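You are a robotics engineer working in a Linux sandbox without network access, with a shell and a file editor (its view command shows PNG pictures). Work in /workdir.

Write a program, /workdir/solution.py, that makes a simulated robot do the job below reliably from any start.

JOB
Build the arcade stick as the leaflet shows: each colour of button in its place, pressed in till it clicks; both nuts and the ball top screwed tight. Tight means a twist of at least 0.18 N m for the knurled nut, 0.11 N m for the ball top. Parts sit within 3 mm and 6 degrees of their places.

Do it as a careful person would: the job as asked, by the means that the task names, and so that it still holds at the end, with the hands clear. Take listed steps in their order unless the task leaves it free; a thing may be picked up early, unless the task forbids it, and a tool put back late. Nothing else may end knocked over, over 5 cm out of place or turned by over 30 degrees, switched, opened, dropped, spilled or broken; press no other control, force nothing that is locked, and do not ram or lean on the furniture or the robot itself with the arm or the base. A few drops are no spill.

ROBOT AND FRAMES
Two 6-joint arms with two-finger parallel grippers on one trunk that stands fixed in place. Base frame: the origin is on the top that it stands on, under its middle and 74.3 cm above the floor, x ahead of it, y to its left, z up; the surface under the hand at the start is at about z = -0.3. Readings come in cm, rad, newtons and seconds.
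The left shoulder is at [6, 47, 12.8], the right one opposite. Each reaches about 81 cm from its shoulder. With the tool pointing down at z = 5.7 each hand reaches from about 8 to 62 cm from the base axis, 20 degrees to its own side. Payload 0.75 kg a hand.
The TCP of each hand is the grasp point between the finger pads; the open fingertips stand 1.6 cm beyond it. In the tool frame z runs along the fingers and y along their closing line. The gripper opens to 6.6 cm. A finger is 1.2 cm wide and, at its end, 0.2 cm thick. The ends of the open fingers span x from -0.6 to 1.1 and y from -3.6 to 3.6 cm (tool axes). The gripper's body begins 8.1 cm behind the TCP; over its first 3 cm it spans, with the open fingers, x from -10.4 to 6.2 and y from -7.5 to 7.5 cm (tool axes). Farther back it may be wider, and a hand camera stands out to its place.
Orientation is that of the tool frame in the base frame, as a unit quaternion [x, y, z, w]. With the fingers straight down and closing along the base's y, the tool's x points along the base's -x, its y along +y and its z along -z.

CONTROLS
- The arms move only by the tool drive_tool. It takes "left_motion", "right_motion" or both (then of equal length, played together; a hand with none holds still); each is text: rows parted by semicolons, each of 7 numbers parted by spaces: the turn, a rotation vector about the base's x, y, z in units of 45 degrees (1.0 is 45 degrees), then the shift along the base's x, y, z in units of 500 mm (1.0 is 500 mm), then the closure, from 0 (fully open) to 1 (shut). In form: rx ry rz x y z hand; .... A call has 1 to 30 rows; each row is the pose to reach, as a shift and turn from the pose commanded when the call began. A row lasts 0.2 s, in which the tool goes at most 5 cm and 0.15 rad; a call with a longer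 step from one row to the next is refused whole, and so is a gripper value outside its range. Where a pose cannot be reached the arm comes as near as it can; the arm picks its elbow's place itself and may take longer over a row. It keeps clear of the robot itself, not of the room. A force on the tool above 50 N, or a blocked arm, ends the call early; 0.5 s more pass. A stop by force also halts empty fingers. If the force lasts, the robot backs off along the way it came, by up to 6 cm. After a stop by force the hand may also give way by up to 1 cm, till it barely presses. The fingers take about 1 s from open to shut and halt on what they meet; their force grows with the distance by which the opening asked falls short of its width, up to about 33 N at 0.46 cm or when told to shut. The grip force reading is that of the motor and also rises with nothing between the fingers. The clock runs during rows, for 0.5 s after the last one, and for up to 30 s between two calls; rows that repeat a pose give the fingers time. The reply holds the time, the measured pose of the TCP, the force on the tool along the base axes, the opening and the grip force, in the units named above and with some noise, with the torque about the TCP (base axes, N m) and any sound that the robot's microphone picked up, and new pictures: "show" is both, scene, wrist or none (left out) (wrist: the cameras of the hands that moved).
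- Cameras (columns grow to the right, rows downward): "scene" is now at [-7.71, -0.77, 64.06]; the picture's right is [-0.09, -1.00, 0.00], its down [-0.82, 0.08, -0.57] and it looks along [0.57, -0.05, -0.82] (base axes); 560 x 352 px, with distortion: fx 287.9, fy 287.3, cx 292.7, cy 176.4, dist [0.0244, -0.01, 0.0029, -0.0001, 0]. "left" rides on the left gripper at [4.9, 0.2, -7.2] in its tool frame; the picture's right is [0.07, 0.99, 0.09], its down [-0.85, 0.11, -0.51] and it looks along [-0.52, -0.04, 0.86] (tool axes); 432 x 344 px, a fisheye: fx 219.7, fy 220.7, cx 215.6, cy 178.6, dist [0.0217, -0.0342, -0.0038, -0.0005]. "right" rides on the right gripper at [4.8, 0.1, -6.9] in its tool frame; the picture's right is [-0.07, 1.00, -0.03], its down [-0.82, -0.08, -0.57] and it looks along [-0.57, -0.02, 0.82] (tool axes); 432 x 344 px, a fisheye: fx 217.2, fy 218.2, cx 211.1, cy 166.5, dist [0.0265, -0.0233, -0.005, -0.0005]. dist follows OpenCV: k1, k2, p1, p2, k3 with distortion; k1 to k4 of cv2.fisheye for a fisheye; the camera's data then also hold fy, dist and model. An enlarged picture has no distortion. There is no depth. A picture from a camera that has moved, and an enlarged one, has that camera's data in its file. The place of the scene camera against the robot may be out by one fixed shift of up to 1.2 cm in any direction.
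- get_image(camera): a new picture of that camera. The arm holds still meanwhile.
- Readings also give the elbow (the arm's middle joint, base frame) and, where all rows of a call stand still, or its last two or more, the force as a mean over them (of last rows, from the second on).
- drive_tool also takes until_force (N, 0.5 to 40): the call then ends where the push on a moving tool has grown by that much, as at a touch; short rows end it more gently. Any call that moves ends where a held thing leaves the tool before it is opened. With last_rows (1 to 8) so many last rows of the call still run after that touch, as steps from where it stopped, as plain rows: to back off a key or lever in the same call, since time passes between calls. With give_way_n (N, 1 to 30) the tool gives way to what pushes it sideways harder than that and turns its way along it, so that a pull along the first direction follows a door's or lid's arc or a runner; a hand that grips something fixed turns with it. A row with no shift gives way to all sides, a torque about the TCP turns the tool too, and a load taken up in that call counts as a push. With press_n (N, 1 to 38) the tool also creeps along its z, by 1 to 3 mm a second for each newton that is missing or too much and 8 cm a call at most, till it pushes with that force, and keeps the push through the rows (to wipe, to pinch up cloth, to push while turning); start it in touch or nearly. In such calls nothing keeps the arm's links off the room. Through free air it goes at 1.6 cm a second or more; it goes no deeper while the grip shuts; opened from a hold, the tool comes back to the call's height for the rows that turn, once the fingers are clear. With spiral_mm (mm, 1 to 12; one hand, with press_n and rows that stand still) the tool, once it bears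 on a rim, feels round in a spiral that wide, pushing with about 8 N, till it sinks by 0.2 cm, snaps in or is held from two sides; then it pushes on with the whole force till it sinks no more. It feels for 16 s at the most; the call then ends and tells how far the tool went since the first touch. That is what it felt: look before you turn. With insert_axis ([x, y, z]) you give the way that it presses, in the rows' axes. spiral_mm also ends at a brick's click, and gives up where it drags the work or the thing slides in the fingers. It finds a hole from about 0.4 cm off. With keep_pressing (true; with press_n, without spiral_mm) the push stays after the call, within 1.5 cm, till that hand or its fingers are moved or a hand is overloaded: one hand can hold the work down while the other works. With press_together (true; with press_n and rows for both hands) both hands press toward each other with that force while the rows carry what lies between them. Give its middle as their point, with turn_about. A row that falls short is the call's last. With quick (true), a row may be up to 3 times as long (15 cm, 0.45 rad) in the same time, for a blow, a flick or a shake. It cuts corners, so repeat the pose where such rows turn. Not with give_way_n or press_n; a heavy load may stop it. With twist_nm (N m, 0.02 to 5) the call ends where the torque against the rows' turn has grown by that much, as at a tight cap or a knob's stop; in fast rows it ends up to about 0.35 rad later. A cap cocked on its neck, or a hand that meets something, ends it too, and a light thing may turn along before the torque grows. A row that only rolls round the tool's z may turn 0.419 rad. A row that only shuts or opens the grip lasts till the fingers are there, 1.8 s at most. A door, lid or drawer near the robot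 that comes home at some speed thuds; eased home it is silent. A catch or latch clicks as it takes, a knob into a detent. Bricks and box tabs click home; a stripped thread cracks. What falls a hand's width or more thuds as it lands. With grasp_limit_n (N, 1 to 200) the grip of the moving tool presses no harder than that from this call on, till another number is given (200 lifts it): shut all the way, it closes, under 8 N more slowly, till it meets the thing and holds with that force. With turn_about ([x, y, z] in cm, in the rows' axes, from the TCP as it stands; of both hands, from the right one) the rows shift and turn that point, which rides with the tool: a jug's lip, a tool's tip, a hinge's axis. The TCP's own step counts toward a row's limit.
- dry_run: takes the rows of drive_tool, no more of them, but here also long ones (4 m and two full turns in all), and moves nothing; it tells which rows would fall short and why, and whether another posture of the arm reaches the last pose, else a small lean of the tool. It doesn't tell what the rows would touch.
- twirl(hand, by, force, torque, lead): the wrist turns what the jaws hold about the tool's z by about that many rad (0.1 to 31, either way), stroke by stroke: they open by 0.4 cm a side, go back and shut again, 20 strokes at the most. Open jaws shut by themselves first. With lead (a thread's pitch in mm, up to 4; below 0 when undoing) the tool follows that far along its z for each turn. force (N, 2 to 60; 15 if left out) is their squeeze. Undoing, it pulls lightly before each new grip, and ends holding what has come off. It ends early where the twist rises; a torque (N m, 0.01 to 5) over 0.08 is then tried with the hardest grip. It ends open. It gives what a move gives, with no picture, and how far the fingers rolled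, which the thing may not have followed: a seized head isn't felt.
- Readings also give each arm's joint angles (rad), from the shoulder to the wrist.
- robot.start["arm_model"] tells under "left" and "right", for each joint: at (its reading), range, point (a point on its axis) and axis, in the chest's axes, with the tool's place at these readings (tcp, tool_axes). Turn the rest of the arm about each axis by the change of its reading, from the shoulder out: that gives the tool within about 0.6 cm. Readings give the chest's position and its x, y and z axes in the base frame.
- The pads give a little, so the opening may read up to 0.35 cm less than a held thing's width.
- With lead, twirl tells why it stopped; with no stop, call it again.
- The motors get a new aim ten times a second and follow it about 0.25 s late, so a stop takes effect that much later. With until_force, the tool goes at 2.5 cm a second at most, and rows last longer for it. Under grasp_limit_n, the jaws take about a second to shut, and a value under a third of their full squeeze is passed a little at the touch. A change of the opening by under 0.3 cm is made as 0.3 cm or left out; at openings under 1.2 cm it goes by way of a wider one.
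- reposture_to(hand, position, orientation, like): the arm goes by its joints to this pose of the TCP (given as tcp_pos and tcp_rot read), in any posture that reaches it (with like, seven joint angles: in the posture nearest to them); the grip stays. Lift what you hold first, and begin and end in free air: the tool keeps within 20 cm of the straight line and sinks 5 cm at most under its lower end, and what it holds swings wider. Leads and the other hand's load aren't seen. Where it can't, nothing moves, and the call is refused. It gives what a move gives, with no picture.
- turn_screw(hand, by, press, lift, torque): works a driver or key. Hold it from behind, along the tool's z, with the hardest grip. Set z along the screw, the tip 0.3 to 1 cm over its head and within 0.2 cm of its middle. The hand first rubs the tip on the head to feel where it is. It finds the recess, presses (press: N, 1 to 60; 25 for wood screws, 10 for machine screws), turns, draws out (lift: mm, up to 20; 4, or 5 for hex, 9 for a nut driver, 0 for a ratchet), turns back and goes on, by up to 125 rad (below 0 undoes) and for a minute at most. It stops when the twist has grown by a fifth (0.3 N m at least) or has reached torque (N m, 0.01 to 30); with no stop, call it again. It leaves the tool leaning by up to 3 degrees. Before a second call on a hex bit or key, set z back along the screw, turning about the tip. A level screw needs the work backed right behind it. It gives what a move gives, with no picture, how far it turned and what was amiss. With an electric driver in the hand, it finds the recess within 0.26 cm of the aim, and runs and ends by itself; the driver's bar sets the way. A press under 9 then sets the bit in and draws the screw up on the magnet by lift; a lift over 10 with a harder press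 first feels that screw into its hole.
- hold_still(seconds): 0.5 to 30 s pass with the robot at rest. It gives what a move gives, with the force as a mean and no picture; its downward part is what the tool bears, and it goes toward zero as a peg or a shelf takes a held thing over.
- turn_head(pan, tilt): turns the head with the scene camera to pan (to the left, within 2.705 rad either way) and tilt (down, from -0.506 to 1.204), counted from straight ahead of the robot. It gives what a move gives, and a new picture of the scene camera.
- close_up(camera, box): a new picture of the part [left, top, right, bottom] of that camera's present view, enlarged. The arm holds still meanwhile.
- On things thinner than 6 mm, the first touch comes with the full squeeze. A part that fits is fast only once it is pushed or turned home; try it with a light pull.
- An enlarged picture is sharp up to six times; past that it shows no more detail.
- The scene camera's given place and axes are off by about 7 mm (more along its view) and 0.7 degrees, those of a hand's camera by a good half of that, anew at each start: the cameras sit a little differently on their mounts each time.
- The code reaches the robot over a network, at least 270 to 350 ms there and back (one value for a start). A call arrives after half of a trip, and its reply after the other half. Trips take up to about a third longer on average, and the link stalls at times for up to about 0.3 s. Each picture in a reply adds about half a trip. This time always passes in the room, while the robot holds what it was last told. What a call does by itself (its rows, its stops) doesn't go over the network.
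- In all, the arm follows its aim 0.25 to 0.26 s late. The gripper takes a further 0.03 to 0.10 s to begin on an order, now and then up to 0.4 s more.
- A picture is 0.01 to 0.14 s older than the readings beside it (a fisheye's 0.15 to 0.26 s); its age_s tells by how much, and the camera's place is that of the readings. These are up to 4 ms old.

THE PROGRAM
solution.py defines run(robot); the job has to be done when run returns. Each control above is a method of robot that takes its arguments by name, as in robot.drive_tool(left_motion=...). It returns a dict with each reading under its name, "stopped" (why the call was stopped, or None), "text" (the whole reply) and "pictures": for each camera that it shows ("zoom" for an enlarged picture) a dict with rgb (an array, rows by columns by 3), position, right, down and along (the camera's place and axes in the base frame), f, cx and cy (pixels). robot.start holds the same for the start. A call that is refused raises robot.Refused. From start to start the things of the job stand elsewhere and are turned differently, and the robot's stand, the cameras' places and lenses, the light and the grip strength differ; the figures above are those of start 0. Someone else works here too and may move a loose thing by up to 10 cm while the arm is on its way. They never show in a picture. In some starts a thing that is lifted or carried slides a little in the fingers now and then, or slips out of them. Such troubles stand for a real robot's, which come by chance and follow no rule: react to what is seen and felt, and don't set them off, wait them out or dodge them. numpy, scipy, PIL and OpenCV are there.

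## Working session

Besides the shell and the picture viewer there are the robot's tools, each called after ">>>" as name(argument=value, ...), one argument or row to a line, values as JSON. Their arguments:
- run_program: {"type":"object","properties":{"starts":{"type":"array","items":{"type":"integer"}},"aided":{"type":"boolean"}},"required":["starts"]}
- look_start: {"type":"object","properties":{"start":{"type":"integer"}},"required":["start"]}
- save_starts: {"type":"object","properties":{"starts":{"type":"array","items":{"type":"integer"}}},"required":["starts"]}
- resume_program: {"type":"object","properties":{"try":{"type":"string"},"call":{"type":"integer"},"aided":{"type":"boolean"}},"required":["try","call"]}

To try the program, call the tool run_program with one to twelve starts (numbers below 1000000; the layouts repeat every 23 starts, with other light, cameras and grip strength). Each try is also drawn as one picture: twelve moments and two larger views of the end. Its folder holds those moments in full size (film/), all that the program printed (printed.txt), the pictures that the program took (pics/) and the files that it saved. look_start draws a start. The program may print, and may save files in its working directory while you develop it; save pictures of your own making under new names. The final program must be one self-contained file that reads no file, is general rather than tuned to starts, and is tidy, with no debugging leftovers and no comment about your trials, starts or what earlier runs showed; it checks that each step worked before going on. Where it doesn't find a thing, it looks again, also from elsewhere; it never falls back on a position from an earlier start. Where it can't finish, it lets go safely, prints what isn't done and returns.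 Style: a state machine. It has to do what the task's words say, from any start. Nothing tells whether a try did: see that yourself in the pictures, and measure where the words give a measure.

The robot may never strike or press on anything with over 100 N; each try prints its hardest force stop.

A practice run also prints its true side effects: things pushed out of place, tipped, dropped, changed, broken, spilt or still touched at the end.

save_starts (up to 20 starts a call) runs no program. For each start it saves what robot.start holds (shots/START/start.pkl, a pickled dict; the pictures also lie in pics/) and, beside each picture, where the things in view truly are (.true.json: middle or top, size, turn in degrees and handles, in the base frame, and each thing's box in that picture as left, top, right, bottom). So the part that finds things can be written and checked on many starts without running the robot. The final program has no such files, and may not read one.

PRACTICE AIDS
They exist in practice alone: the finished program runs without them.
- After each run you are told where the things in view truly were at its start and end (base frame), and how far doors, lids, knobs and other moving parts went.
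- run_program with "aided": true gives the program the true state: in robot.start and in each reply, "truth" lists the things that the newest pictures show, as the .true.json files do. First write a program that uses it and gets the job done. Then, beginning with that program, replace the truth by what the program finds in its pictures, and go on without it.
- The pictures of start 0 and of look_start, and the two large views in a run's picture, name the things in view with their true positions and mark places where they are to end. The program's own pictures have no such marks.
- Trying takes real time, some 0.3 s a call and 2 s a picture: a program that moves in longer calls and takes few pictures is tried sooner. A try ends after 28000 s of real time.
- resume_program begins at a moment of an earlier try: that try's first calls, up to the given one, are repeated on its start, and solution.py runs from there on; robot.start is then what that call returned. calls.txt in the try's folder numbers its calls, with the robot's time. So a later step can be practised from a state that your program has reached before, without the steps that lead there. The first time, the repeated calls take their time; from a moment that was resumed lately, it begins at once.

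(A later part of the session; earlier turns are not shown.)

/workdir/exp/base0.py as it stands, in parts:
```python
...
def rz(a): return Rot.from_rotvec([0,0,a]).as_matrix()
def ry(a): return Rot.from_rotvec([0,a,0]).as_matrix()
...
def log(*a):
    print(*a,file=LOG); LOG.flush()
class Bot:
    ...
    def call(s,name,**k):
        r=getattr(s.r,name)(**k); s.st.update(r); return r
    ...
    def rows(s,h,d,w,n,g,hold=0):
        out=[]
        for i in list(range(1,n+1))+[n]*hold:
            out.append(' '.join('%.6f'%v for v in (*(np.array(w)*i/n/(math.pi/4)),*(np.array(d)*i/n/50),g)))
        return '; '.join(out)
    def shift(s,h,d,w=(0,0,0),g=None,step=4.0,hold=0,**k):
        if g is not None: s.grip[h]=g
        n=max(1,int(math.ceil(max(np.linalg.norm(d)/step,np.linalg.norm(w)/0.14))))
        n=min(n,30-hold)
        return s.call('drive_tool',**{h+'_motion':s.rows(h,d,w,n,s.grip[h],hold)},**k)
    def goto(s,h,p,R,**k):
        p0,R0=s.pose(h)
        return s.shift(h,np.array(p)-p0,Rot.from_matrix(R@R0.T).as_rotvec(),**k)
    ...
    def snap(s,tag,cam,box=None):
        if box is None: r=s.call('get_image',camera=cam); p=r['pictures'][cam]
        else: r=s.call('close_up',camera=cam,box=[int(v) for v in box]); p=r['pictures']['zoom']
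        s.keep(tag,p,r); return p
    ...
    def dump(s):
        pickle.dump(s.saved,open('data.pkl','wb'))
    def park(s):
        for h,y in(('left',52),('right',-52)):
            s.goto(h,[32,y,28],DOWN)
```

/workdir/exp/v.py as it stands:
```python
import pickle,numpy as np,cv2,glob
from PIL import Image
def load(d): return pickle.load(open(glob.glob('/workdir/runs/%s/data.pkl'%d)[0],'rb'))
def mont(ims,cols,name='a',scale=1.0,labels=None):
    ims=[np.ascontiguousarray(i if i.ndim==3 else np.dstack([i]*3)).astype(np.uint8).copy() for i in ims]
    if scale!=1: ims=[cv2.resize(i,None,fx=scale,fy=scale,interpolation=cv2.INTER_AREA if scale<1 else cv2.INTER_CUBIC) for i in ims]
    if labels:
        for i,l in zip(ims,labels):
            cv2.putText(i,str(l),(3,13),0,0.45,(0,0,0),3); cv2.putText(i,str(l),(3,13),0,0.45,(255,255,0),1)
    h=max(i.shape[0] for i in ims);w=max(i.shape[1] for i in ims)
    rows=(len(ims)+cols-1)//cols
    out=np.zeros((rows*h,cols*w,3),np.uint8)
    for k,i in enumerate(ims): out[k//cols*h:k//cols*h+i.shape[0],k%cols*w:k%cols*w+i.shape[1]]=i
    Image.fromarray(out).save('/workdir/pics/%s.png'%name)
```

>>> run_program(
  starts=[4,6,14],
  aided=true,
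)

```text
start 4: the program ran to its end; ended at 139 s after 72 calls; force stops 0; side effects: none; picture: runs/006_start4/film.png
truly, at the start (base frame, cm): arcade stick case middle [26.3, 2.5, 3.1], turned 0.0 degrees; joystick unit middle [1.5, 9.4, 3.7], turned 64.0 degrees; square gate middle [39.6, 35.6, 0.2], turned 92.0 degrees; mounting plate middle [30.5, 28.6, 1.6], turned 85.0 degrees; dust washer middle [25.1, 22.1, 1.3], turned -114.0 degrees; shaft sleeve middle [16.7, 15.2, 1.3], turned 54.0 degrees; knurled nut middle [7.7, 23.2, 0.5], turned -78.0 degrees; knurled nut middle [44.6, 18.9, 0.5], turned 15.0 degrees; ball top middle [29.5, 39.6, 1.4], turned -138.0 degrees; large arcade button middle [46.6, -48.6, 1.2], turned -141.0 degrees; large arcade button middle [2.4, -22.8, 1.2], turned -162.0 degrees; large arcade button middle [41.1, -19.8, 1.2], turned 85.0 degrees; large arcade button middle [24.2, -48.2, 1.2], turned 144.0 degrees; large arcade button middle [14.1, -22.9, 1.2], turned -117.0 degrees; large arcade button middle [20.4, -22.4, 1.2], turned -137.0 degrees; large arcade button middle [29.5, -22.3, 1.2], turned -102.0 degrees
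truly, at the end (base frame, cm): arcade stick case middle [26.3, 2.5, 3.1], turned 0.0 degrees; joystick unit middle [1.5, 9.4, 3.7], turned 64.0 degrees; square gate middle [39.6, 35.6, 0.2], turned 92.0 degrees; mounting plate middle [30.5, 28.6, 1.6], turned 85.0 degrees; dust washer middle [25.1, 22.1, 1.3], turned -114.0 degrees; shaft sleeve middle [16.7, 15.2, 1.3], turned 54.0 degrees; knurled nut middle [7.7, 23.2, 0.5], turned -78.0 degrees; knurled nut middle [44.6, 18.9, 0.5], turned 15.0 degrees; ball top middle [29.5, 39.6, 1.4], turned -138.0 degrees; large arcade button middle [46.6, -48.6, 1.2], turned -141.0 degrees; large arcade button middle [2.4, -22.8, 1.2], turned -162.0 degrees; large arcade button middle [41.1, -19.8, 1.2], turned 85.0 degrees; large arcade button middle [24.2, -48.2, 1.2], turned 144.0 degrees; large arcade button middle [14.1, -22.9, 1.2], turned -117.0 degrees; large arcade button middle [20.4, -22.4, 1.2], turned -137.0 degrees; large arcade button middle [29.5, -22.3, 1.2], turned -102.0 degrees

start 6: the program ran to its end; ended at 140 s after 73 calls; force stops 0; side effects: none; picture: runs/006_start6/film.png
truly, at the start (base frame, cm): arcade stick case middle [30.5, -1.2, 2.9], turned -85.0 degrees; joystick unit middle [7.8, 29.6, 3.5], turned 154.0 degrees; square gate middle [18.1, 25.7, -0.2], turned 9.0 degrees; mounting plate middle [34.7, 28.8, 1.3], turned -103.0 degrees; dust washer middle [30.9, 20.9, 1.0], turned 110.0 degrees; shaft sleeve middle [11.2, 15.5, 0.9], turned -84.0 degrees; knurled nut middle [15.9, 37.9, 0.1], turned -149.0 degrees; knurled nut middle [5.1, 16.0, 0.1], turned 65.0 degrees; ball top middle [19.5, -33.7, 1.0], turned -126.0 degrees; large arcade button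 middle [45.2, -25.2, 0.9], turned -119.0 degrees; large arcade button middle [12.1, -15.5, 0.9], turned -65.0 degrees; large arcade button middle [30.4, -37.9, 0.9], turned -75.0 degrees; large arcade button middle [32.1, -25.8, 0.9], turned -58.0 degrees; large arcade button middle [16.2, -24.4, 0.9], turned 26.0 degrees; large arcade button middle [46.7, -14.6, 0.9], turned 133.0 degrees; large arcade button middle [39.6, -45.2, 0.9], turned 164.0 degrees
truly, at the end (base frame, cm): arcade stick case middle [30.5, -1.2, 2.9], turned -85.0 degrees; joystick unit middle [7.8, 29.6, 3.5], turned 154.0 degrees; square gate middle [18.1, 25.7, -0.2], turned 9.0 degrees; mounting plate middle [34.7, 28.8, 1.3], turned -103.0 degrees; dust washer middle [30.9, 20.9, 1.0], turned 110.0 degrees; shaft sleeve middle [11.2, 15.5, 0.9], turned -84.0 degrees; knurled nut middle [15.9, 37.9, 0.1], turned -149.0 degrees; knurled nut middle [5.1, 16.0, 0.1], turned 65.0 degrees; ball top middle [19.5, -33.7, 1.0], turned -126.0 degrees; large arcade button middle [45.2, -25.2, 0.9], turned -119.0 degrees; large arcade button middle [12.1, -15.5, 0.9], turned -65.0 degrees; large arcade button middle [30.4, -37.9, 0.9], turned -75.0 degrees; large arcade button middle [32.1, -25.8, 0.9], turned -58.0 degrees; large arcade button middle [16.2, -24.4, 0.9], turned 26.0 degrees; large arcade button middle [46.7, -14.6, 0.9], turned 133.0 degrees; large arcade button middle [39.6, -45.2, 0.9], turned 164.0 degrees

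start 14: the program ran to its end; ended at 139 s after 74 calls; force stops 0; side effects: none; picture: runs/006_start14/film.png
truly, at the start (base frame, cm): arcade stick case middle [33.3, -2.9, 3.1], turned -91.0 degrees; joystick unit middle [18.0, 20.8, 3.7], turned -133.0 degrees; square gate middle [21.5, 41.5, 0.1], turned -77.0 degrees; mounting plate middle [37.4, 27.6, 1.5], turned -90.0 degrees; dust washer middle [33.6, 19.5, 1.2], turned -90.0 degrees; shaft sleeve middle [47.9, 7.1, 1.2], turned -169.0 degrees; knurled nut middle [50.4, 32.4, 0.4], turned 85.0 degrees; knurled nut middle [32.7, 46.0, 0.4], turned -87.0 degrees; ball top middle [9.7, 29.0, 1.3], turned 39.0 degrees; large arcade button middle [18.2, -3.2, 1.2], turned 157.0 degrees; large arcade button middle [32.7, -31.6, 1.2], turned -97.0 degrees; large arcade button middle [42.6, -50.0, 1.2], turned 15.0 degrees; large arcade button middle [43.3, -32.1, 1.2], turned 150.0 degrees; large arcade button middle [15.3, 11.8, 1.2], turned 67.0 degrees; large arcade button middle [9.4, -25.0, 1.2], turned 54.0 degrees; large arcade button middle [12.0, -17.2, 1.2], turned -86.0 degrees
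truly, at the end (base frame, cm): arcade stick case middle [33.3, -2.9, 3.1], turned -91.0 degrees; joystick unit middle [18.0, 20.8, 3.7], turned -133.0 degrees; square gate middle [21.5, 41.5, 0.1], turned -77.0 degrees; mounting plate middle [37.4, 27.6, 1.5], turned -90.0 degrees; dust washer middle [33.6, 19.5, 1.2], turned -90.0 degrees; shaft sleeve middle [47.9, 7.1, 1.2], turned -169.0 degrees; knurled nut middle [50.4, 32.4, 0.4], turned 85.0 degrees; knurled nut middle [32.7, 46.0, 0.4], turned -87.0 degrees; ball top middle [9.7, 29.0, 1.3], turned 39.0 degrees; large arcade button middle [18.2, -3.2, 1.2], turned 157.0 degrees; large arcade button middle [32.7, -31.6, 1.2], turned -97.0 degrees; large arcade button middle [42.6, -50.0, 1.2], turned 15.0 degrees; large arcade button middle [43.3, -32.1, 1.2], turned 150.0 degrees; large arcade button middle [15.3, 11.8, 1.2], turned 67.0 degrees; large arcade button middle [9.4, -25.0, 1.2], turned 54.0 degrees; large arcade button middle [12.0, -17.2, 1.2], turned -86.0 degrees
```

```bash
cd /workdir; cat runs/006_*/log.txt; cd exp; python3 -c "
from v import *
D=load('006_start6')
mont([d['pic']['rgb'] for d in D if 'z' in d['tag']],4)
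"
```

```text
21:52:58
139.79999089241028 21:55:18
21:52:47
143.69751930236816 21:55:10
21:52:47
149.00708651542664 21:55:16
```

View /workdir/pics/a.png

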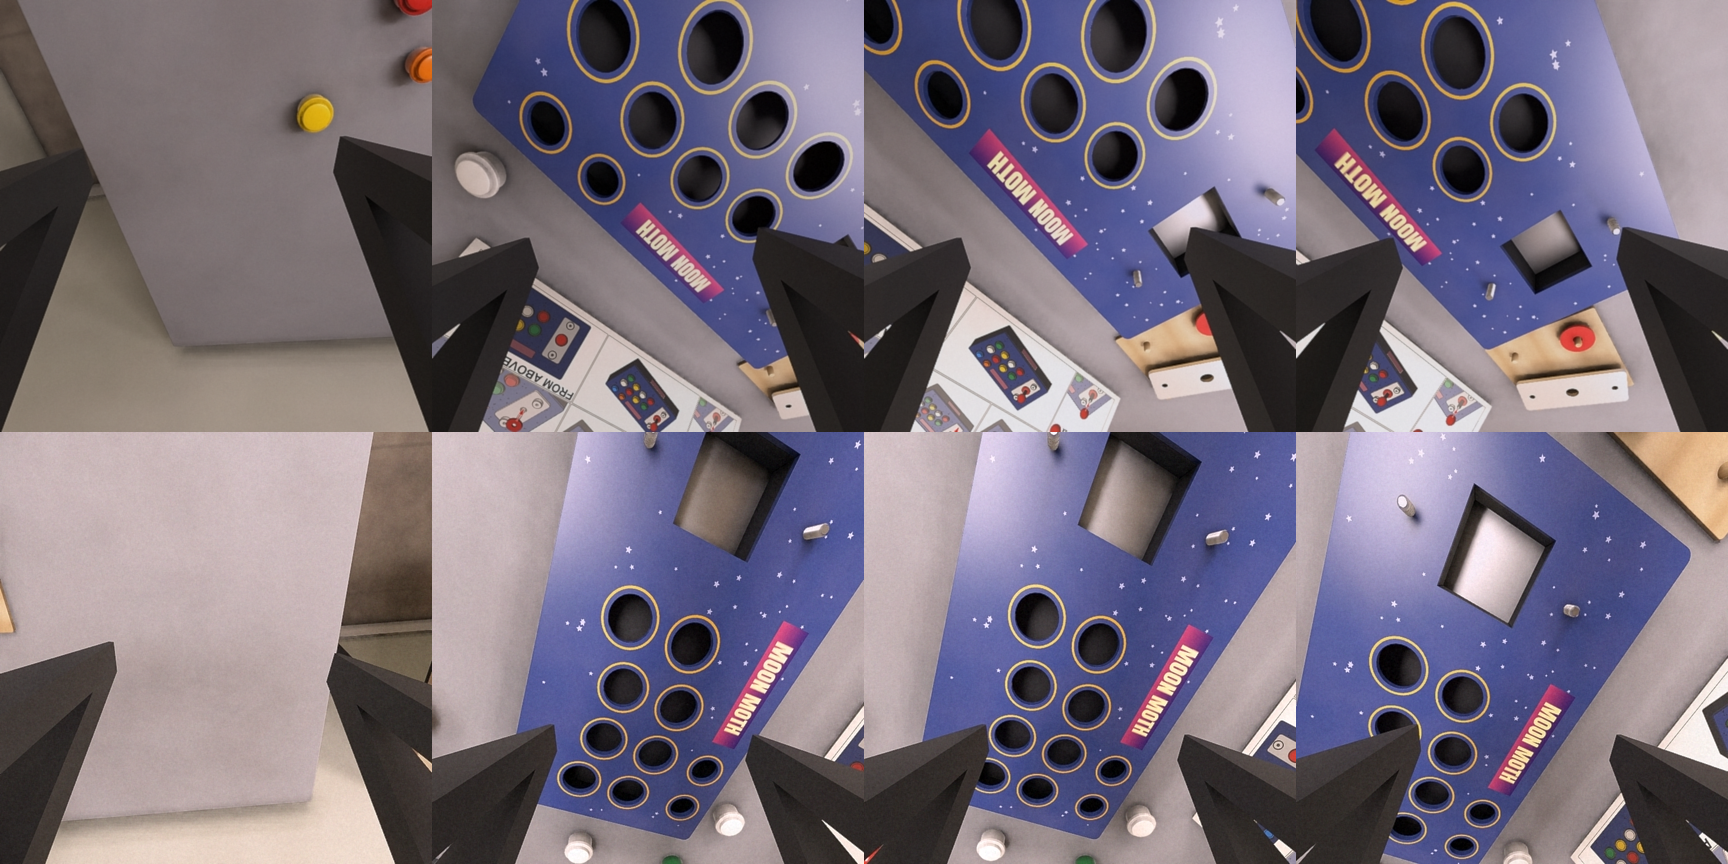

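```bash
cd /workdir; cat > src/10_geometry.py <<'EOF'
# --------------------------------------------------------------------------
# Geometry: poses are 4 x 4 matrices, lengths are in cm
# --------------------------------------------------------------------------

X, Y, Z = np.eye(3)
DOWN = np.diag([-1.0, 1.0, -1.0])


def unit(v):
    v = np.asarray(v, float)
    return v / np.maximum(np.linalg.norm(v, axis=-1, keepdims=True), 1e-12)


def length(v):
    return float(np.linalg.norm(v))


def wrap(angle, period=2 * math.pi):
    return (angle + period / 2) % period - period / 2


def turn(rotvec):
    return cv2.Rodrigues(np.array(rotvec, float))[0]


def turn_vector(rotation):
    return Rotation.from_matrix(rotation[:3, :3]).as_rotvec()


def turn_between(a, b):
    """The smallest rotation that takes direction a to direction b."""
    axis = np.cross(unit(a), unit(b))
    return turn(unit(axis) * math.atan2(length(axis), unit(a) @ unit(b)))


def pose(position=(0, 0, 0), rotation=None):
    result = np.eye(4)
    result[:3, 3] = position
    if rotation is not None:
        result[:3, :3] = rotation[:3, :3]
    return result


def upright(position, yaw=0.0):
    return pose(position, turn(Z * yaw))


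def inverse(frame):
    return pose(-frame[:3, :3].T @ frame[:3, 3], frame[:3, :3].T)


def carry(frame, points):
    return np.asarray(points, float) @ frame[:3, :3].T + frame[:3, 3]


def shifted(frame, shift):
    return pose(frame[:3, 3] + shift, frame)


def nudged(frame, step):
    """The frame moved by a shift and a turn that are given in its own axes."""
    return frame @ pose(step[:3], turn(step[3:6]))


def step_between(a, b):
    """The step with which nudged() takes frame a to frame b."""
    relative = inverse(a) @ b
    return np.r_[relative[:3, 3], turn_vector(relative)]


def blend(a, b, share):
    return nudged(a, step_between(a, b) * share)


def yaw_of(frame):
    return math.atan2(frame[1, 0], frame[0, 0])


def tilt_of(frame):
    return math.acos(min(1.0, max(-1.0, frame[2, 2])))
EOF
cat > src/00_head.py <<'EOF'
"""Builds the arcade stick that the leaflet shows."""

import itertools
import math
from dataclasses import dataclass, field

import cv2
import numpy as np
from scipy import ndimage
from scipy.optimize import least_squares, linear_sum_assignment
from scipy.spatial.transform import Rotation
EOF
cat > src/20_view.py <<'EOF'
# --------------------------------------------------------------------------
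# Pictures
# --------------------------------------------------------------------------


class View:
    """A picture with its lens and the pose from which it was taken."""

    def __init__(self, picture):
        self.rgb = np.asarray(picture["rgb"], np.float32)
        self.height, self.width = self.rgb.shape[:2]
        self.focal = np.array([picture["f"], picture.get("fy", picture["f"])], float)
        self.centre = np.array([picture["cx"], picture["cy"]], float) - PIXEL_ORIGIN
        self.lens = picture.get("model")
        self.dist = np.asarray(picture.get("dist", ()), float)
        axes = np.column_stack([picture["right"], picture["down"], picture["along"]])
        self.told = pose(picture["position"], Rotation.from_matrix(axes).as_matrix())
        self.pose = self.told
        self.clear = np.ones((self.height, self.width), np.uint8)

    def _fisheye_radius(self, angle):
        return angle * np.polyval([*self.dist[::-1], 1.0], angle**2)

    def _distort(self, flat):
        k1, k2, p1, p2, k3 = self.dist
        x, y = flat[..., 0], flat[..., 1]
        r2 = np.minimum(x * x + y * y, 2.5)
        gain = 1 + r2 * (k1 + r2 * (k2 + r2 * k3))
        return np.stack([x * gain + 2 * p1 * x * y + p2 * (r2 + 2 * x * x),
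                         y * gain + 2 * p2 * x * y + p1 * (r2 + 2 * y * y)], -1)

    def project_local(self, points):
        """Pixels of points that are given in the camera's own frame."""
        if self.lens == "fisheye":
            off = np.maximum(np.linalg.norm(points[..., :2], axis=-1), 1e-9)
            angle = np.minimum(np.arctan2(off, points[..., 2]), 1.4)
            flat = points[..., :2] * (self._fisheye_radius(angle) / off)[..., None]
        else:
            flat = points[..., :2] / np.maximum(points[..., 2:], 0.05)
            if self.lens:
                flat = self._distort(flat)
        return flat * self.focal + self.centre

    def project(self, points):
        return self.project_local(carry(inverse(self.pose), points))

    def rays(self, pixels):
        """Directions, in the base frame, in which pixels look."""
        seen = (np.asarray(pixels, float) - self.centre) / self.focal
        flat = seen
        if self.lens == "fisheye":
            radius = np.maximum(np.linalg.norm(seen, axis=-1, keepdims=True), 1e-9)
            angle = radius
            for _ in range(12):
                angle = np.minimum(angle + radius - self._fisheye_radius(angle), 1.4)
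            flat = seen * np.tan(angle) / radius
        elif self.lens:
            for _ in range(6):
                flat = flat + seen - self._distort(flat)
        local = np.concatenate([flat, np.ones_like(flat[..., :1])], -1)
        return unit(local) @ self.pose[:3, :3].T

    def on_level(self, pixels, height):
        """Where the rays of pixels meet the level plane at a height."""
        rays = self.rays(pixels)
        return self.eye + rays * (height - self.eye[2]) / np.minimum(rays[..., 2:], -1e-3)

    @property
    def eye(self):
        return self.pose[:3, 3]

    def sample(self, pixels, image=None):
        """Values of the picture, or of an image like it, on a 2-D grid of pixels."""
        grid = np.asarray(pixels, np.float32)
        source = self.rgb if image is None else image
        return cv2.remap(source, grid[..., 0], grid[..., 1], cv2.INTER_LINEAR,
                         borderMode=cv2.BORDER_REPLICATE)

    def shows(self, pixels, margin=2):
        """Which pixels lie inside the picture and are not covered by the fingers."""
        limit = np.array([self.width, self.height]) - 1
        inside = np.all((pixels >= margin) & (pixels <= limit - margin), -1)
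        if self.lens == "fisheye":
            inside &= np.linalg.norm((pixels - self.centre) / self.focal, axis=-1) < 0.98
        index = np.clip(np.rint(pixels), 0, limit).astype(int)
        return inside & (self.clear[index[..., 1], index[..., 0]] > 0)
EOF
cat > exp/lib.py <<'EOF'
import glob,sys
PIXEL_ORIGIN=0.0
for f in sorted(glob.glob('/workdir/src/*.py')):
    exec(compile(open(f).read(),f,'exec'),globals())
from v import *
np.set_printoptions(precision=2, suppress=True, linewidth=170)
EOF
cat > exp/g2.py <<'EOF'
from lib import *
HO=[(7.4,6.9,1.58),(12,6.9,1.58)]+[(x,y-d,1.88) for d in(0,4.7) for x,y in((-1.8,.8),(2.8,2),(7.4,2),(12,1.2))]
HO=np.array(HO)
A=np.linspace(0,2*np.pi,36,endpoint=False); C=np.stack([np.cos(A),np.sin(A),0*A],1); CT=np.stack([-np.sin(A),np.cos(A),0*A],1)
def rings(H=HO): return np.concatenate([C*r+[x,y,0] for x,y,r in H]),np.tile(CT,(10,1))
def match(v,T,P,Tn,reach,img):
    px=v.project_local(carry(T,P)); t=unit(v.project_local(carry(T,P+0.01*Tn))-px); n=t[:,::-1]*[1,-1]
    o=np.arange(-reach,reach+.01,0.25)
    prof=v.sample(px[:,None]+n[:,None]*o[None,:,None],img)
    prof=ndimage.gaussian_filter1d(prof,2,axis=1)
    k=prof[:,1:-1].argmax(1)+1; i=np.arange(len(P)); a,b,c=prof[i,k-1],prof[i,k],prof[i,k+1]
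    ok=v.shows(px)&(b>a)&(b>=c)&(b>8)
    off=o[k]+0.25*0.5*(a-c)/np.minimum(a-2*b+c,-1e-6)
    return ok,px+n*off[:,None],n
def fit(v,T,s):
    P,Tn=rings(); P=P*s
    w=v.rgb[...,0]*.6+v.rgb[...,1]*.4-v.rgb[...,2]*.7; img=cv2.GaussianBlur(w,(0,0),1.0)-cv2.GaussianBlur(w,(0,0),4)
    sc=cv2.GaussianBlur(np.clip(img,0,25),(0,0),2); sc-=cv2.GaussianBlur(sc,(0,0),8)
    L=carry(T,P[::3]); c=[]
    g=np.radians(np.arange(-9,9.1,0.75))
    for a in g:
        for b in g:
            for r in (-.06,0,.06):
                R=turn([a,b,r]); px=v.project_local(L@R.T); c.append(((v.sample(px[None],sc)[0]*v.shows(px)).sum(),a,b,r))
    c.sort(reverse=True); best=None
    for _,a,b,r in c[:30:5]:
        T1=pose(rotation=turn([a,b,r]))@T
        for reach in(6,4,3,2):
            ok,q,n=match(v,T1,P,Tn,reach,img)
            if ok.sum()<30: break
            f=lambda x:np.r_[((v.project_local(carry(nudged(T1,x),P[ok]))-q[ok])*n[ok]).sum(1),x*.3]
            x=least_squares(f,np.zeros(6),loss='cauchy',f_scale=reach/6,max_nfev=15).x; e=f(x)[:-6]; T1=nudged(T1,x)
        else:
            good=np.abs(e)<0.6
            if best is None or good.sum()>best[0]: best=(good.sum(),e[good].std(),T1,(ok,q,n))
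    return best
if __name__=='__main__':
  out={}
  for run in('006_start4','006_start6','006_start14'):
    D=load(run); c=[t for d in D for t in d['truth'] if 'case' in t['name']][0]; s=c['size'][0]/32
    W=upright([*c['centre'][:2],c['foot_top_z'][1]],np.radians(c['yaw']))
    for i,d in enumerate(D):
        if 'fing' in d['tag']: continue
        v=View(d['pic']); h=d['tag'].rstrip('z'); b=fit(v,inverse(v.pose)@W,s)
        if b is None or b[0]<110: continue
        out[run,i]=dict(h=h,st=d['st'],n=b[0],sd=b[1],T=b[2],W=W,s=s,told=v.told,m=b[3],zoom=d['tag'][-1]=='z')
  pickle.dump(out,open('g2.pkl','wb'))
  for (run,i),o in out.items():
    if run!='006_start6': continue
    h=o['h'];st=o['st']; tool=pose(st[h+'_tcp_pos'],Rotation.from_quat(st[h+'_tcp_rot']).as_matrix())
    true=o['W']@inverse(o['T'])@inverse(o['told'])@tool
    q=np.array(st[h+'_joint angles']); az=q[0]*(1 if h=='right' else -1); Rz=turn(Z*az)
    print(h[0],i,o['n'],'%.2f'%o['sd'],q[[0,1,3,4,5,6]],Rz.T@(true[:3,3]-tool[:3,3]),np.degrees(Rz.T@turn_vector(true[:3,:3]@tool[:3,:3].T)))
EOF
cd exp; time python3 g2.py
```

```text
r 2 282 0.21 [ 0.9  -0.69  2.26  0.04  1.2  -0.11] [ 0.5  -0.16  1.92] [-2.44 -0.9  -1.65]
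r 3 240 0.22 [ 0.43 -0.12  1.97  0.1   1.26 -1.24] [-0.06  0.17  1.68] [-3.14 -0.82 -1.12]
r 4 336 0.16 [ 0.82 -0.37  2.19  0.16  0.97 -0.44] [0.51 0.15 1.6 ] [-2.22 -0.57 -0.71]
r 5 336 0.16 [ 0.68  0.44  0.88  0.11  1.81 -1.44] [0.11 0.49 1.55] [-2.91 -0.45 -2.61]
r 6 360 0.11 [ 0.97  0.34  1.35 -0.01  1.48 -0.75] [0.49 0.37 1.45] [-3.24 -0.77 -1.15]
r 7 320 0.18 [ 1.1  -0.48  1.95 -0.01  1.48 -0.08] [ 0.73 -0.09  1.75] [-2.98 -1.19 -1.76]
r 8 347 0.08 [1.05 0.35 1.27 0.02 1.57 0.79] [0.83 0.01 1.38] [-4.19 -0.86 -1.41]
r 9 346 0.11 [1.13 0.11 1.59 0.01 1.47 0.49] [ 0.94 -0.02  1.42] [-3.94 -1.09 -1.29]
r 10 354 0.12 [ 1.18  0.27  1.15 -0.01  1.7   0.94] [ 0.81 -0.03  1.44] [-4.02 -1.08 -2.  ]
r 11 342 0.14 [ 0.95 -0.16  1.97  0.02  1.33 -0.39] [0.66 0.08 1.61] [-3.3  -0.99 -0.88]
r 12 352 0.15 [ 0.84 -0.12  1.93  0.01  1.32 -0.49] [0.5  0.14 1.56] [-3.2  -1.01 -0.85]
r 13 193 0.24 [ 0.32 -0.14  2.    0.18  1.27 -1.49] [-0.07  0.05  1.67] [-3.17 -0.21 -0.97]
r 14 358 0.15 [ 0.72  0.37  1.19  0.14  1.62 -1.79] [0.03 0.21 1.45] [-3.23  0.14 -1.85]
r 15 309 0.16 [ 1.32 -0.21  1.99 -0.05  1.37  0.82] [ 0.95 -0.47  1.54] [-3.9  -0.98 -0.87]
r 16 335 0.15 [ 0.94 -0.25  1.86  0.02  1.43  0.01] [0.76 0.08 1.58] [-3.42 -1.03 -1.49]
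r 17 339 0.13 [ 0.67 -0.11  1.81  0.24  1.3  -1.01] [0.17 0.21 1.46] [-2.74 -0.14 -1.3 ]
r 18 348 0.15 [ 0.95  0.45  1.   -0.04  1.68 -1.93] [0.13 0.15 1.54] [-2.88 -0.46 -2.17]
r 19 324 0.18 [ 0.9  -0.34  2.13  0.01  1.28 -0.22] [ 0.68 -0.04  1.67] [-3.28 -1.05 -0.76]
r 20 346 0.15 [ 0.81  0.19  1.41  0.06  1.51 -1.  ] [0.28 0.33 1.53] [-3.05 -0.5  -1.6 ]
r 21 207 0.29 [ 0.26 -0.06  1.77  0.21  1.39 -1.31] [-0.13  0.34  2.05] [-4.04 -0.64 -1.42]
r 22 348 0.16 [ 1.1  -0.3   1.93 -0.03  1.33 -0.02] [ 0.76 -0.05  1.6 ] [-2.93 -1.21 -1.35]
r 23 349 0.14 [ 0.92 -0.14  2.    0.05  1.1  -0.29] [0.58 0.23 1.61] [-2.76 -1.01 -0.61]
r 24 278 0.08 [ 0.97  0.49  0.97 -0.    1.7   0.01] [0.77 0.41 1.45] [-3.55 -1.17 -2.04]
r 25 306 0.08 [ 0.97  0.49  0.97 -0.    1.7   0.01] [0.8  0.39 1.42] [-3.62 -0.98 -2.07]
r 26 184 0.08 [ 1.06  0.74  0.53  0.    1.87 -0.01] [0.79 0.53 1.4 ] [-3.34 -1.08 -2.71]
r 27 208 0.09 [ 1.06  0.74  0.53  0.    1.87 -0.01] [0.75 0.5  1.37] [-3.37 -1.14 -2.72]
r 28 195 0.07 [ 1.16  0.74  0.56  0.    1.86 -0.01] [0.76 0.53 1.36] [-3.5  -1.05 -2.61]
r 29 176 0.09 [ 1.16  0.74  0.56  0.    1.86 -0.01] [0.74 0.45 1.36] [-3.31 -1.01 -2.59]
l 32 328 0.18 [ 1.09  0.13  1.41  0.    1.52 -0.09] [-0.14 -0.43  2.41] [ 3.56 -0.52 -1.27]
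l 33 224 0.24 [ 0.57  0.1   1.74  0.33  1.25 -1.47] [-0.47  0.69  2.1 ] [ 3.73 -0.21 -2.79]
l 34 351 0.12 [ 1.22  0.43  1.27 -0.02  1.34  0.25] [ 0.23 -0.6   2.17] [ 3.46 -0.82 -2.23]
l 35 285 0.18 [ 0.7   0.38  1.11  0.19  1.66 -1.51] [-0.09  0.29  1.99] [ 3.49  0.04 -0.96]
l 36 333 0.13 [ 1.18  0.45  0.96 -0.02  1.74  0.33] [ 0.44 -0.61  2.29] [ 3.52 -0.78 -1.13]
l 37 226 0.24 [ 0.96 -0.34  2.12  0.02  1.14 -0.09] [-0.29 -0.34  2.82] [ 3.71 -0.14 -2.46]
l 38 180 0.26 [ 0.51 -0.13  1.85  0.4   1.36 -1.43] [-0.6   0.89  1.94] [ 3.56 -0.39 -2.11]
l 39 233 0.22 [ 0.7  -0.12  1.93  0.21  1.17 -0.99] [-0.47  0.51  2.33] [ 3.07 -0.06 -2.82]
l 40 304 0.16 [ 1.04  0.14  1.59  0.03  1.17 -0.09] [-0.22 -0.46  2.17] [ 3.25 -0.72 -2.38]
l 41 220 0.25 [ 0.61 -0.05  1.85  0.22  1.29 -1.29] [-0.37  0.64  2.31] [ 3.54 -0.   -2.65]
l 42 204 0.25 [ 0.76 -0.25  2.05  0.18  1.17 -0.82] [-0.64  0.49  2.49] [ 3.13 -0.17 -2.73]
l 43 339 0.15 [ 1.1   0.23  1.55 -0.02  1.19 -0.03] [-0.07 -0.55  2.26] [ 3.4  -0.73 -2.48]
l 44 271 0.19 [ 0.83 -0.02  1.79  0.08  1.3  -0.68] [-0.18  0.07  2.42] [ 3.21 -0.32 -2.22]
l 45 291 0.19 [ 0.73  0.4   1.07  0.09  1.62 -1.08] [-0.41  0.16  2.25] [ 3.38 -0.24 -1.12]
l 46 205 0.21 [ 0.55  0.13  1.7   0.23  1.24 -1.2 ] [-0.53  0.51  2.47] [ 3.94 -0.27 -2.59]
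l 47 304 0.17 [ 1.19 -0.04  1.55 -0.03  1.57 -0.06] [ 0.18 -0.2   2.43] [ 3.16 -0.53 -1.42]
l 48 329 0.16 [ 0.95  0.18  1.56  0.15  1.17 -0.55] [-0.4  -0.26  2.24] [ 3.71 -0.66 -2.12]
l 49 331 0.10 [ 1.1   0.57  0.98  0.    1.51 -0.04] [ 0.02 -0.54  2.22] [ 3.5  -0.75 -1.85]
l 50 227 0.20 [ 0.84 -0.24  1.99  0.12  1.28 -0.78] [-0.41  0.23  2.54] [ 3.47 -0.23 -2.4 ]
l 51 225 0.21 [ 0.81 -0.24  2.    0.13  1.17 -0.56] [-0.58  0.13  2.64] [ 3.63 -0.24 -2.83]
l 52 336 0.15 [ 0.85  0.53  0.96  0.14  1.61 -1.2 ] [-0.34  0.15  2.02] [ 3.31 -0.21 -1.15]
l 53 217 0.22 [ 0.63 -0.12  1.73  0.14  1.49 -1.18] [-0.25  0.65  2.74] [ 3.69  0.11 -2.07]
l 54 359 0.09 [ 1.16  0.71  0.59 -0.01  1.84  0.01] [ 0.28 -0.62  2.19] [ 3.27 -0.75 -0.51]
l 55 360 0.05 [ 1.16  0.71  0.59 -0.01  1.84  0.01] [ 0.28 -0.65  2.16] [ 3.22 -0.65 -0.58]
l 56 347 0.10 [ 1.12  0.73  0.54  0.    1.88 -0.  ] [ 0.25 -0.65  2.2 ] [ 3.3  -0.78 -0.4 ]
l 57 347 0.05 [ 1.12  0.73  0.54  0.    1.88 -0.  ] [ 0.26 -0.66  2.17] [ 3.2  -0.65 -0.47]
l 58 265 0.11 [1.03 0.56 0.9  0.   1.71 0.  ] [ 0.16 -0.54  2.24] [ 3.42 -0.75 -1.11]
l 59 264 0.06 [1.03 0.56 0.9  0.   1.71 0.  ] [ 0.16 -0.56  2.2 ] [ 3.33 -0.67 -1.2 ]
real	0m40.583s
user	0m40.642s
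sys	0m0.084s
```

```bash
cd /workdir; cat > src/30_kinematics.py <<'EOF'
# --------------------------------------------------------------------------
# Kinematics of one arm
# --------------------------------------------------------------------------

MOVING_JOINTS = [0, 1, 3, 4, 5, 6]


class Kinematics:
    """The chain of an arm, from the model that the robot gives."""

    def __init__(self, model, chest):
        self.rest = np.array(model["at"])[MOVING_JOINTS]
        self.limits = np.array(model["range"])[MOVING_JOINTS]
        self.points = np.array(model["point"])[MOVING_JOINTS] + chest
        self.axes = unit(np.array(model["axis"])[MOVING_JOINTS])
        axes = Rotation.from_matrix(np.array(model["tool_axes"]).T).as_matrix()
        self.tool = pose(np.array(model["tcp"]) + chest, axes)
        self.shoulder = self.points[1]
        self.upper = length(self.points[2] - self.points[1])
        self.fore = length(self.points[4] - self.points[2])
        self.wrist = carry(inverse(self.tool), self.points[4])

    def chain(self, joints):
        """The tool's pose, and a point on each joint's axis with its direction."""
        frame, points, axes = np.eye(4), np.empty((6, 3)), np.empty((6, 3))
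        for i, angle in enumerate(joints - self.rest):
            points[i] = frame[:3, :3] @ self.points[i] + frame[:3, 3]
            axes[i] = frame[:3, :3] @ self.axes[i]
            rotation = turn(self.axes[i] * angle)
            frame = frame @ pose(self.points[i] - rotation @ self.points[i], rotation)
        return frame @ self.tool, points, axes

    def forward(self, joints):
        return self.chain(joints)[0]

    def jacobian(self, joints):
        tool, points, axes = self.chain(joints)
        return tool, np.hstack([np.cross(axes, tool[:3, 3] - points), axes]).T

    def solve(self, target, seed):
        """Joint angles near the seed that bring the tool to the target, or None."""
        joints = np.array(seed, float)
        for _ in range(40):
            tool, jacobian = self.jacobian(joints)
            miss = np.r_[target[:3, 3] - tool[:3, 3], turn_vector(target[:3, :3] @ tool[:3, :3].T)]
            if length(miss[:3]) < 1e-3 and length(miss[3:]) < 1e-4:
                return joints
            step = np.linalg.lstsq(jacobian, miss, rcond=1e-6)[0]
            joints += step / max(1.0, np.abs(step).max() / 0.4)
            joints[2] = max(joints[2], 0.02)
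        return None
EOF
cat > exp/g3.py <<'EOF'
from lib import *
out=pickle.load(open('g2.pkl','rb'))
for run in('006_start4','006_start6','006_start14'):
  S=pickle.load(open('../shots/%s/start.pkl'%run[9:],'rb'))
  for h in('right','left'):
    K=Kinematics(S['arm_model'][h],S['chest position'])
    O=[o for (r,i),o in out.items() if r==run and o['h']==h and (o['n']>250 or o['sd']<0.12)]
    for o in O:
        st=o['st']; o['tool']=pose(st[h+'_tcp_pos'],Rotation.from_quat(st[h+'_tcp_rot']).as_matrix())
        q0=np.array(st[h+'_joint angles'])[MOVING_JOINTS]; o['q']=K.solve(o['tool'],q0); o['dq']=o['q']-q0
        o['mount']=inverse(o['tool'])@o['told']
        t,P,A=K.chain(o['q']); 
        m=[(0.5*(P[1]+P[2]),0.8,1),(.5*(P[2]+P[4]),.75,2),(P[4]+.45*(t[:3,3]-P[4]),.7,5)]
        o['g']=np.array([sum(np.cross(c-P[j],-Z*w*.0981)@A[j] for c,w,l in m if l>=j) for j in range(6)])
    M=O[0]['mount']
    print(run,h,len(O),'dq',np.mean([o['dq'] for o in O],0)*1e3,np.std([o['dq'] for o in O],0)*1e3,'mount sd',np.std([step_between(M,o['mount']) for o in O],0)*[10,10,10,57,57,57])
    def res(x,full=False):
        r=[]
        W=nudged(O[0]['W'],np.r_[x[12:15],0,0,x[15]])
        for o in O:
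            q=o['q']+x[:6]+o['g']*np.r_[0,x[17],x[18],0,0,0]
            T=o['T'].copy(); T[:3,3]*=1+x[16]
            Mx=nudged(o['mount'],x[6:12]); F=K.forward(q)
            e=step_between(nudged(W,[5,0,0,0,0,0]),nudged(F@Mx@T,[5,0,0,0,0,0]))
            az=q[0]*(1 if h=='right' else -1); Rz=turn(Z*az).T@W[:3,:3]
            r.append(np.r_[Rz@e[:3]*10,Rz@e[3:]*57.3*5])
        if full: return np.array(r)/[1,1,1,5,5,5]
        return np.r_[np.ravel(r),x[:6]/.06,x[6:9]/.3,x[9:12]/.006,x[12:14]/.05,x[15]/.006,x[17:]/.02]
    x=least_squares(res,np.zeros(19),x_scale='jac').x
    print('  off',np.degrees(x[:6]),'mount',x[6:9],np.degrees(x[9:12]),'W',x[12:15]/O[0]['s'],'%.2f sc %.3f'%(np.degrees(x[15]),x[16]),'flex',np.degrees(x[17:]))
    print('  rms mm,deg',res(x,True).std(0))
print(np.c_[res(x,True),[o['q'] for o in O]])
EOF
cd exp; time python3 g3.py
```

```text
006_start4 right 18 dq [ 0.01  0.79 -0.29 -0.16 -0.32 -0.19] [0.81 1.11 1.95 0.84 1.19 1.38] mount sd [0.18 0.22 0.24 0.05 0.04 0.05]
  off [-1.91 -0.69  2.24  4.55  0.76  0.  ] mount [0.23 0.35 0.27] [-0.4   0.41  0.29] W [-0.01  0.02 -1.41] -0.60 sc -0.000 flex [ 0.05 -0.55]
  rms mm,deg [0.83 0.57 0.48 0.22 0.19 0.15]
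006_start4 left 19 dq [-0.2   0.47  0.16 -0.4  -0.15 -0.13] [0.7  1.18 1.86 0.79 1.65 1.21] mount sd [0.24 0.21 0.15 0.05 0.06 0.07]
  off [-0.28 -1.17  0.32  2.85 -1.32  0.15] mount [ 0.03 -0.35 -0.33] [ 0.39 -0.2  -0.15] W [ 0.06 -0.09 -1.27] -0.61 sc -0.003 flex [ 0.09 -0.  ]
  rms mm,deg [0.74 0.7  0.65 0.11 0.13 0.16]
006_start6 right 25 dq [ 0.23  0.41 -0.78 -0.07  0.13  0.22] [0.87 1.   1.53 0.9  1.46 1.15] mount sd [0.18 0.18 0.2  0.05 0.05 0.06]
  off [ 1.49  0.67 -0.14 -3.55 -0.78  3.07] mount [0.33 0.21 0.1 ] [-0.54 -0.    0.01] W [ 0.03 -0.02 -1.68] 0.11 sc -0.001 flex [-0.01 -0.03]
  rms mm,deg [0.44 0.5  0.68 0.08 0.1  0.07]
006_start6 left 18 dq [ 0.18 -0.81  1.37 -0.11 -0.56 -0.08] [0.73 1.18 1.7  0.89 1.42 0.96] mount sd [0.1  0.16 0.13 0.05 0.04 0.03]
  off [ 1.49  0.46 -0.51 -3.76 -1.52 -0.31] mount [-0.42 -0.08 -0.41] [-0.23 -0.35 -0.16] W [-0.    0.01 -2.6 ] -0.32 sc -0.004 flex [0.02 0.33]
  rms mm,deg [0.92 0.39 0.57 0.12 0.1  0.11]
006_start14 right 18 dq [-0.05  0.77 -1.53 -0.23  0.77  0.54] [0.56 1.33 2.07 1.09 1.91 0.89] mount sd [0.15 0.18 0.16 0.05 0.03 0.05]
  off [ 1.96 -0.87 -0.4  -3.17 -2.64  0.2 ] mount [-0.38 -0.35 -0.58] [0.35 0.15 0.17] W [-0.04  0.04 -1.54] 0.64 sc -0.005 flex [0.08 0.34]
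  rms mm,deg [0.57 0.66 0.8  0.12 0.21 0.24]
006_start14 left 18 dq [-0.38 -0.92  2.33  0.03 -0.91 -0.96] [0.81 1.59 2.49 0.79 1.91 0.93] mount sd [0.15 0.17 0.13 0.04 0.03 0.04]
  off [-1.02  0.43  0.68  2.23  0.91  2.83] mount [ 0.08 -0.47 -0.4 ] [-0.17  0.13  0.07] W [ 0.01  0.   -1.87] 0.08 sc -0.013 flex [-0.01 -0.19]
  rms mm,deg [0.52 0.54 0.49 0.11 0.15 0.14]
[[ 0.22  0.01  0.2  -0.09 -0.02 -0.09  1.09  0.15  1.39 -0.    1.51 -0.  ]
 [-0.38 -0.9  -0.17  0.11  0.07 -0.01  1.22  0.41  1.31 -0.04  1.29  0.28]
 [-1.03  0.5  -0.05  0.13  0.02  0.35  0.7   0.37  1.12  0.19  1.64 -1.39]
 [-0.15 -0.06  0.57  0.03  0.04 -0.01  1.18  0.44  0.99 -0.02  1.7   0.39]
 [ 0.07 -0.99  0.37 -0.14 -0.08 -0.21  1.19  0.44  1.02 -0.02  1.63  0.17]
 [ 0.49  0.13 -0.61  0.08  0.05  0.16  1.12  0.21  1.58 -0.04  1.15  0.1 ]
 [ 0.5  -0.36 -0.72 -0.09  0.02  0.07  0.73  0.38  1.1   0.08  1.6  -0.95]
 [ 1.44 -0.59 -0.84  0.15 -0.55 -0.32  1.19 -0.03  1.55 -0.03  1.56 -0.  ]
 [-0.09  0.03 -0.53 -0.25  0.02 -0.01  0.97  0.13  1.6   0.13  1.11 -0.4 ]
 [-0.19 -0.16 -0.38  0.    0.12 -0.01  1.12  0.52  1.09 -0.02  1.4   0.18]
 [ 0.41 -0.18  0.31  0.06 -0.13 -0.18  0.84  0.49  1.01  0.15  1.56 -1.04]
 [-0.72  0.61  0.92 -0.1   0.15  0.06  1.23  0.5   0.79 -0.06  1.81  0.57]
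 [-0.27 -0.43  0.24 -0.1   0.11  0.02  1.14  0.72  0.57  0.01  1.86 -0.01]
 [-0.06  0.11  0.59  0.01  0.01  0.07  1.14  0.72  0.57  0.01  1.86 -0.01]
 [-0.15 -0.06  0.02 -0.11  0.09 -0.03  1.09  0.72  0.57 -0.    1.85 -0.01]
 [-0.02  0.51  0.47  0.02  0.05  0.08  1.09  0.72  0.57 -0.    1.85 -0.01]
 [ 0.25  0.59 -0.46 -0.07  0.06  0.    0.98  0.72  0.56  0.    1.86 -0.  ]
 [ 0.35  1.21  0.08  0.09  0.03  0.09  0.98  0.72  0.56  0.    1.86 -0.  ]]
real	0m5.208s
user	0m5.346s
sys	0m0.044s
```

```bash
cd /workdir
cat > exp/e4.py <<'EOF'
def run(robot):
    b=Bot(robot); t=time.time()
    rng=np.random.default_rng(2)
    b.park()
    for g in (0,0.3,0.6,0.8):
        for h in('left','right'):
            b.shift(h,[0,0,0],g=g); b.snap('f'+h,h,[106,50,326,270])
    b.call('turn_head',pan=-0.3,tilt=0.75)
    for R in (rz(0.7)@ry(-0.6)@DOWN, rz(1.3)@ry(-1.2)@DOWN@rz(0.75),rz(1.3)@ry(-1.2)@DOWN@rz(-0.8)):
        b.goto('right',[25,-12,35],R,g=0.5); p=b.snap('side','scene'); u=View(p).project(b.pose('right')[0]-b.pose('right')[1][:,2]*4)
        b.snap('sidez','scene',[u[0]-110,u[1]-69,u[0]+110,u[1]+69])
    K={h:Kinematics(robot.start['arm_model'][h],robot.start['chest position']) for h in('left','right')}
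    def meas(h):
        p,R=b.pose(h); return K[h].solve(pose(p,R),np.array(b.st[h+'_joint angles'])[MOVING_JOINTS])
    rec=[]
    for pl,pr in(([30,45,15],[35,-5,15]),):
        b.goto('left',pl,DOWN); b.goto('right',pr,rz(.8)@DOWN)
        qc={h:meas(h) for h in K}; q0={h:qc[h].copy() for h in K}
        sg={h:np.ones(6) for h in K}
        for i in range(110):
            mo={}
            for h in K:
                sg[h]=np.where(np.abs(qc[h]-q0[h])>0.03,-np.sign(qc[h]-q0[h]),sg[h])
                dq=sg[h]*rng.choice([0.0005,.001,.002,.004,.008,0.02],6)*(i%10!=9)
                A=K[h].forward(qc[h]); qc[h]=qc[h]+dq; B=K[h].forward(qc[h])
                mo[h+'_motion']=b.rows(h,B[:3,3]-A[:3,3],turn_vector(B[:3,:3]@A[:3,:3].T),1,b.grip[h],0 if i%10!=9 else 15)
            r=b.call('drive_tool',**mo)
            for h in K: rec.append((h,qc[h].copy(),meas(h),np.r_[r[h+'_ft_force'],r[h+'_moment']],r['time_s'],np.array(r[h+'_joint angles'])[MOVING_JOINTS]))
    pickle.dump(rec,open('rec.pkl','wb'))
    b.dump(); log(time.time()-t)
EOF
cat > build.sh <<'EOF'
#!/bin/bash
# usage: build.sh [extra files appended]
cd /workdir; python3 - "$@" <<'PY'
import glob,sys
parts=[open(f).read().strip('\n') for f in sorted(glob.glob('src/*.py'))+sys.argv[1:]]
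open('solution.py','w').write('\n\n\n'.join(parts)+'\n')
compile(open('solution.py').read(),'solution.py','exec')
PY
EOF
chmod +x build.sh; echo "PIXEL_ORIGIN = 0.0" > src/05_tmp.py; ./build.sh exp/base0.py exp/e4.py
```

```text
(no output)
```

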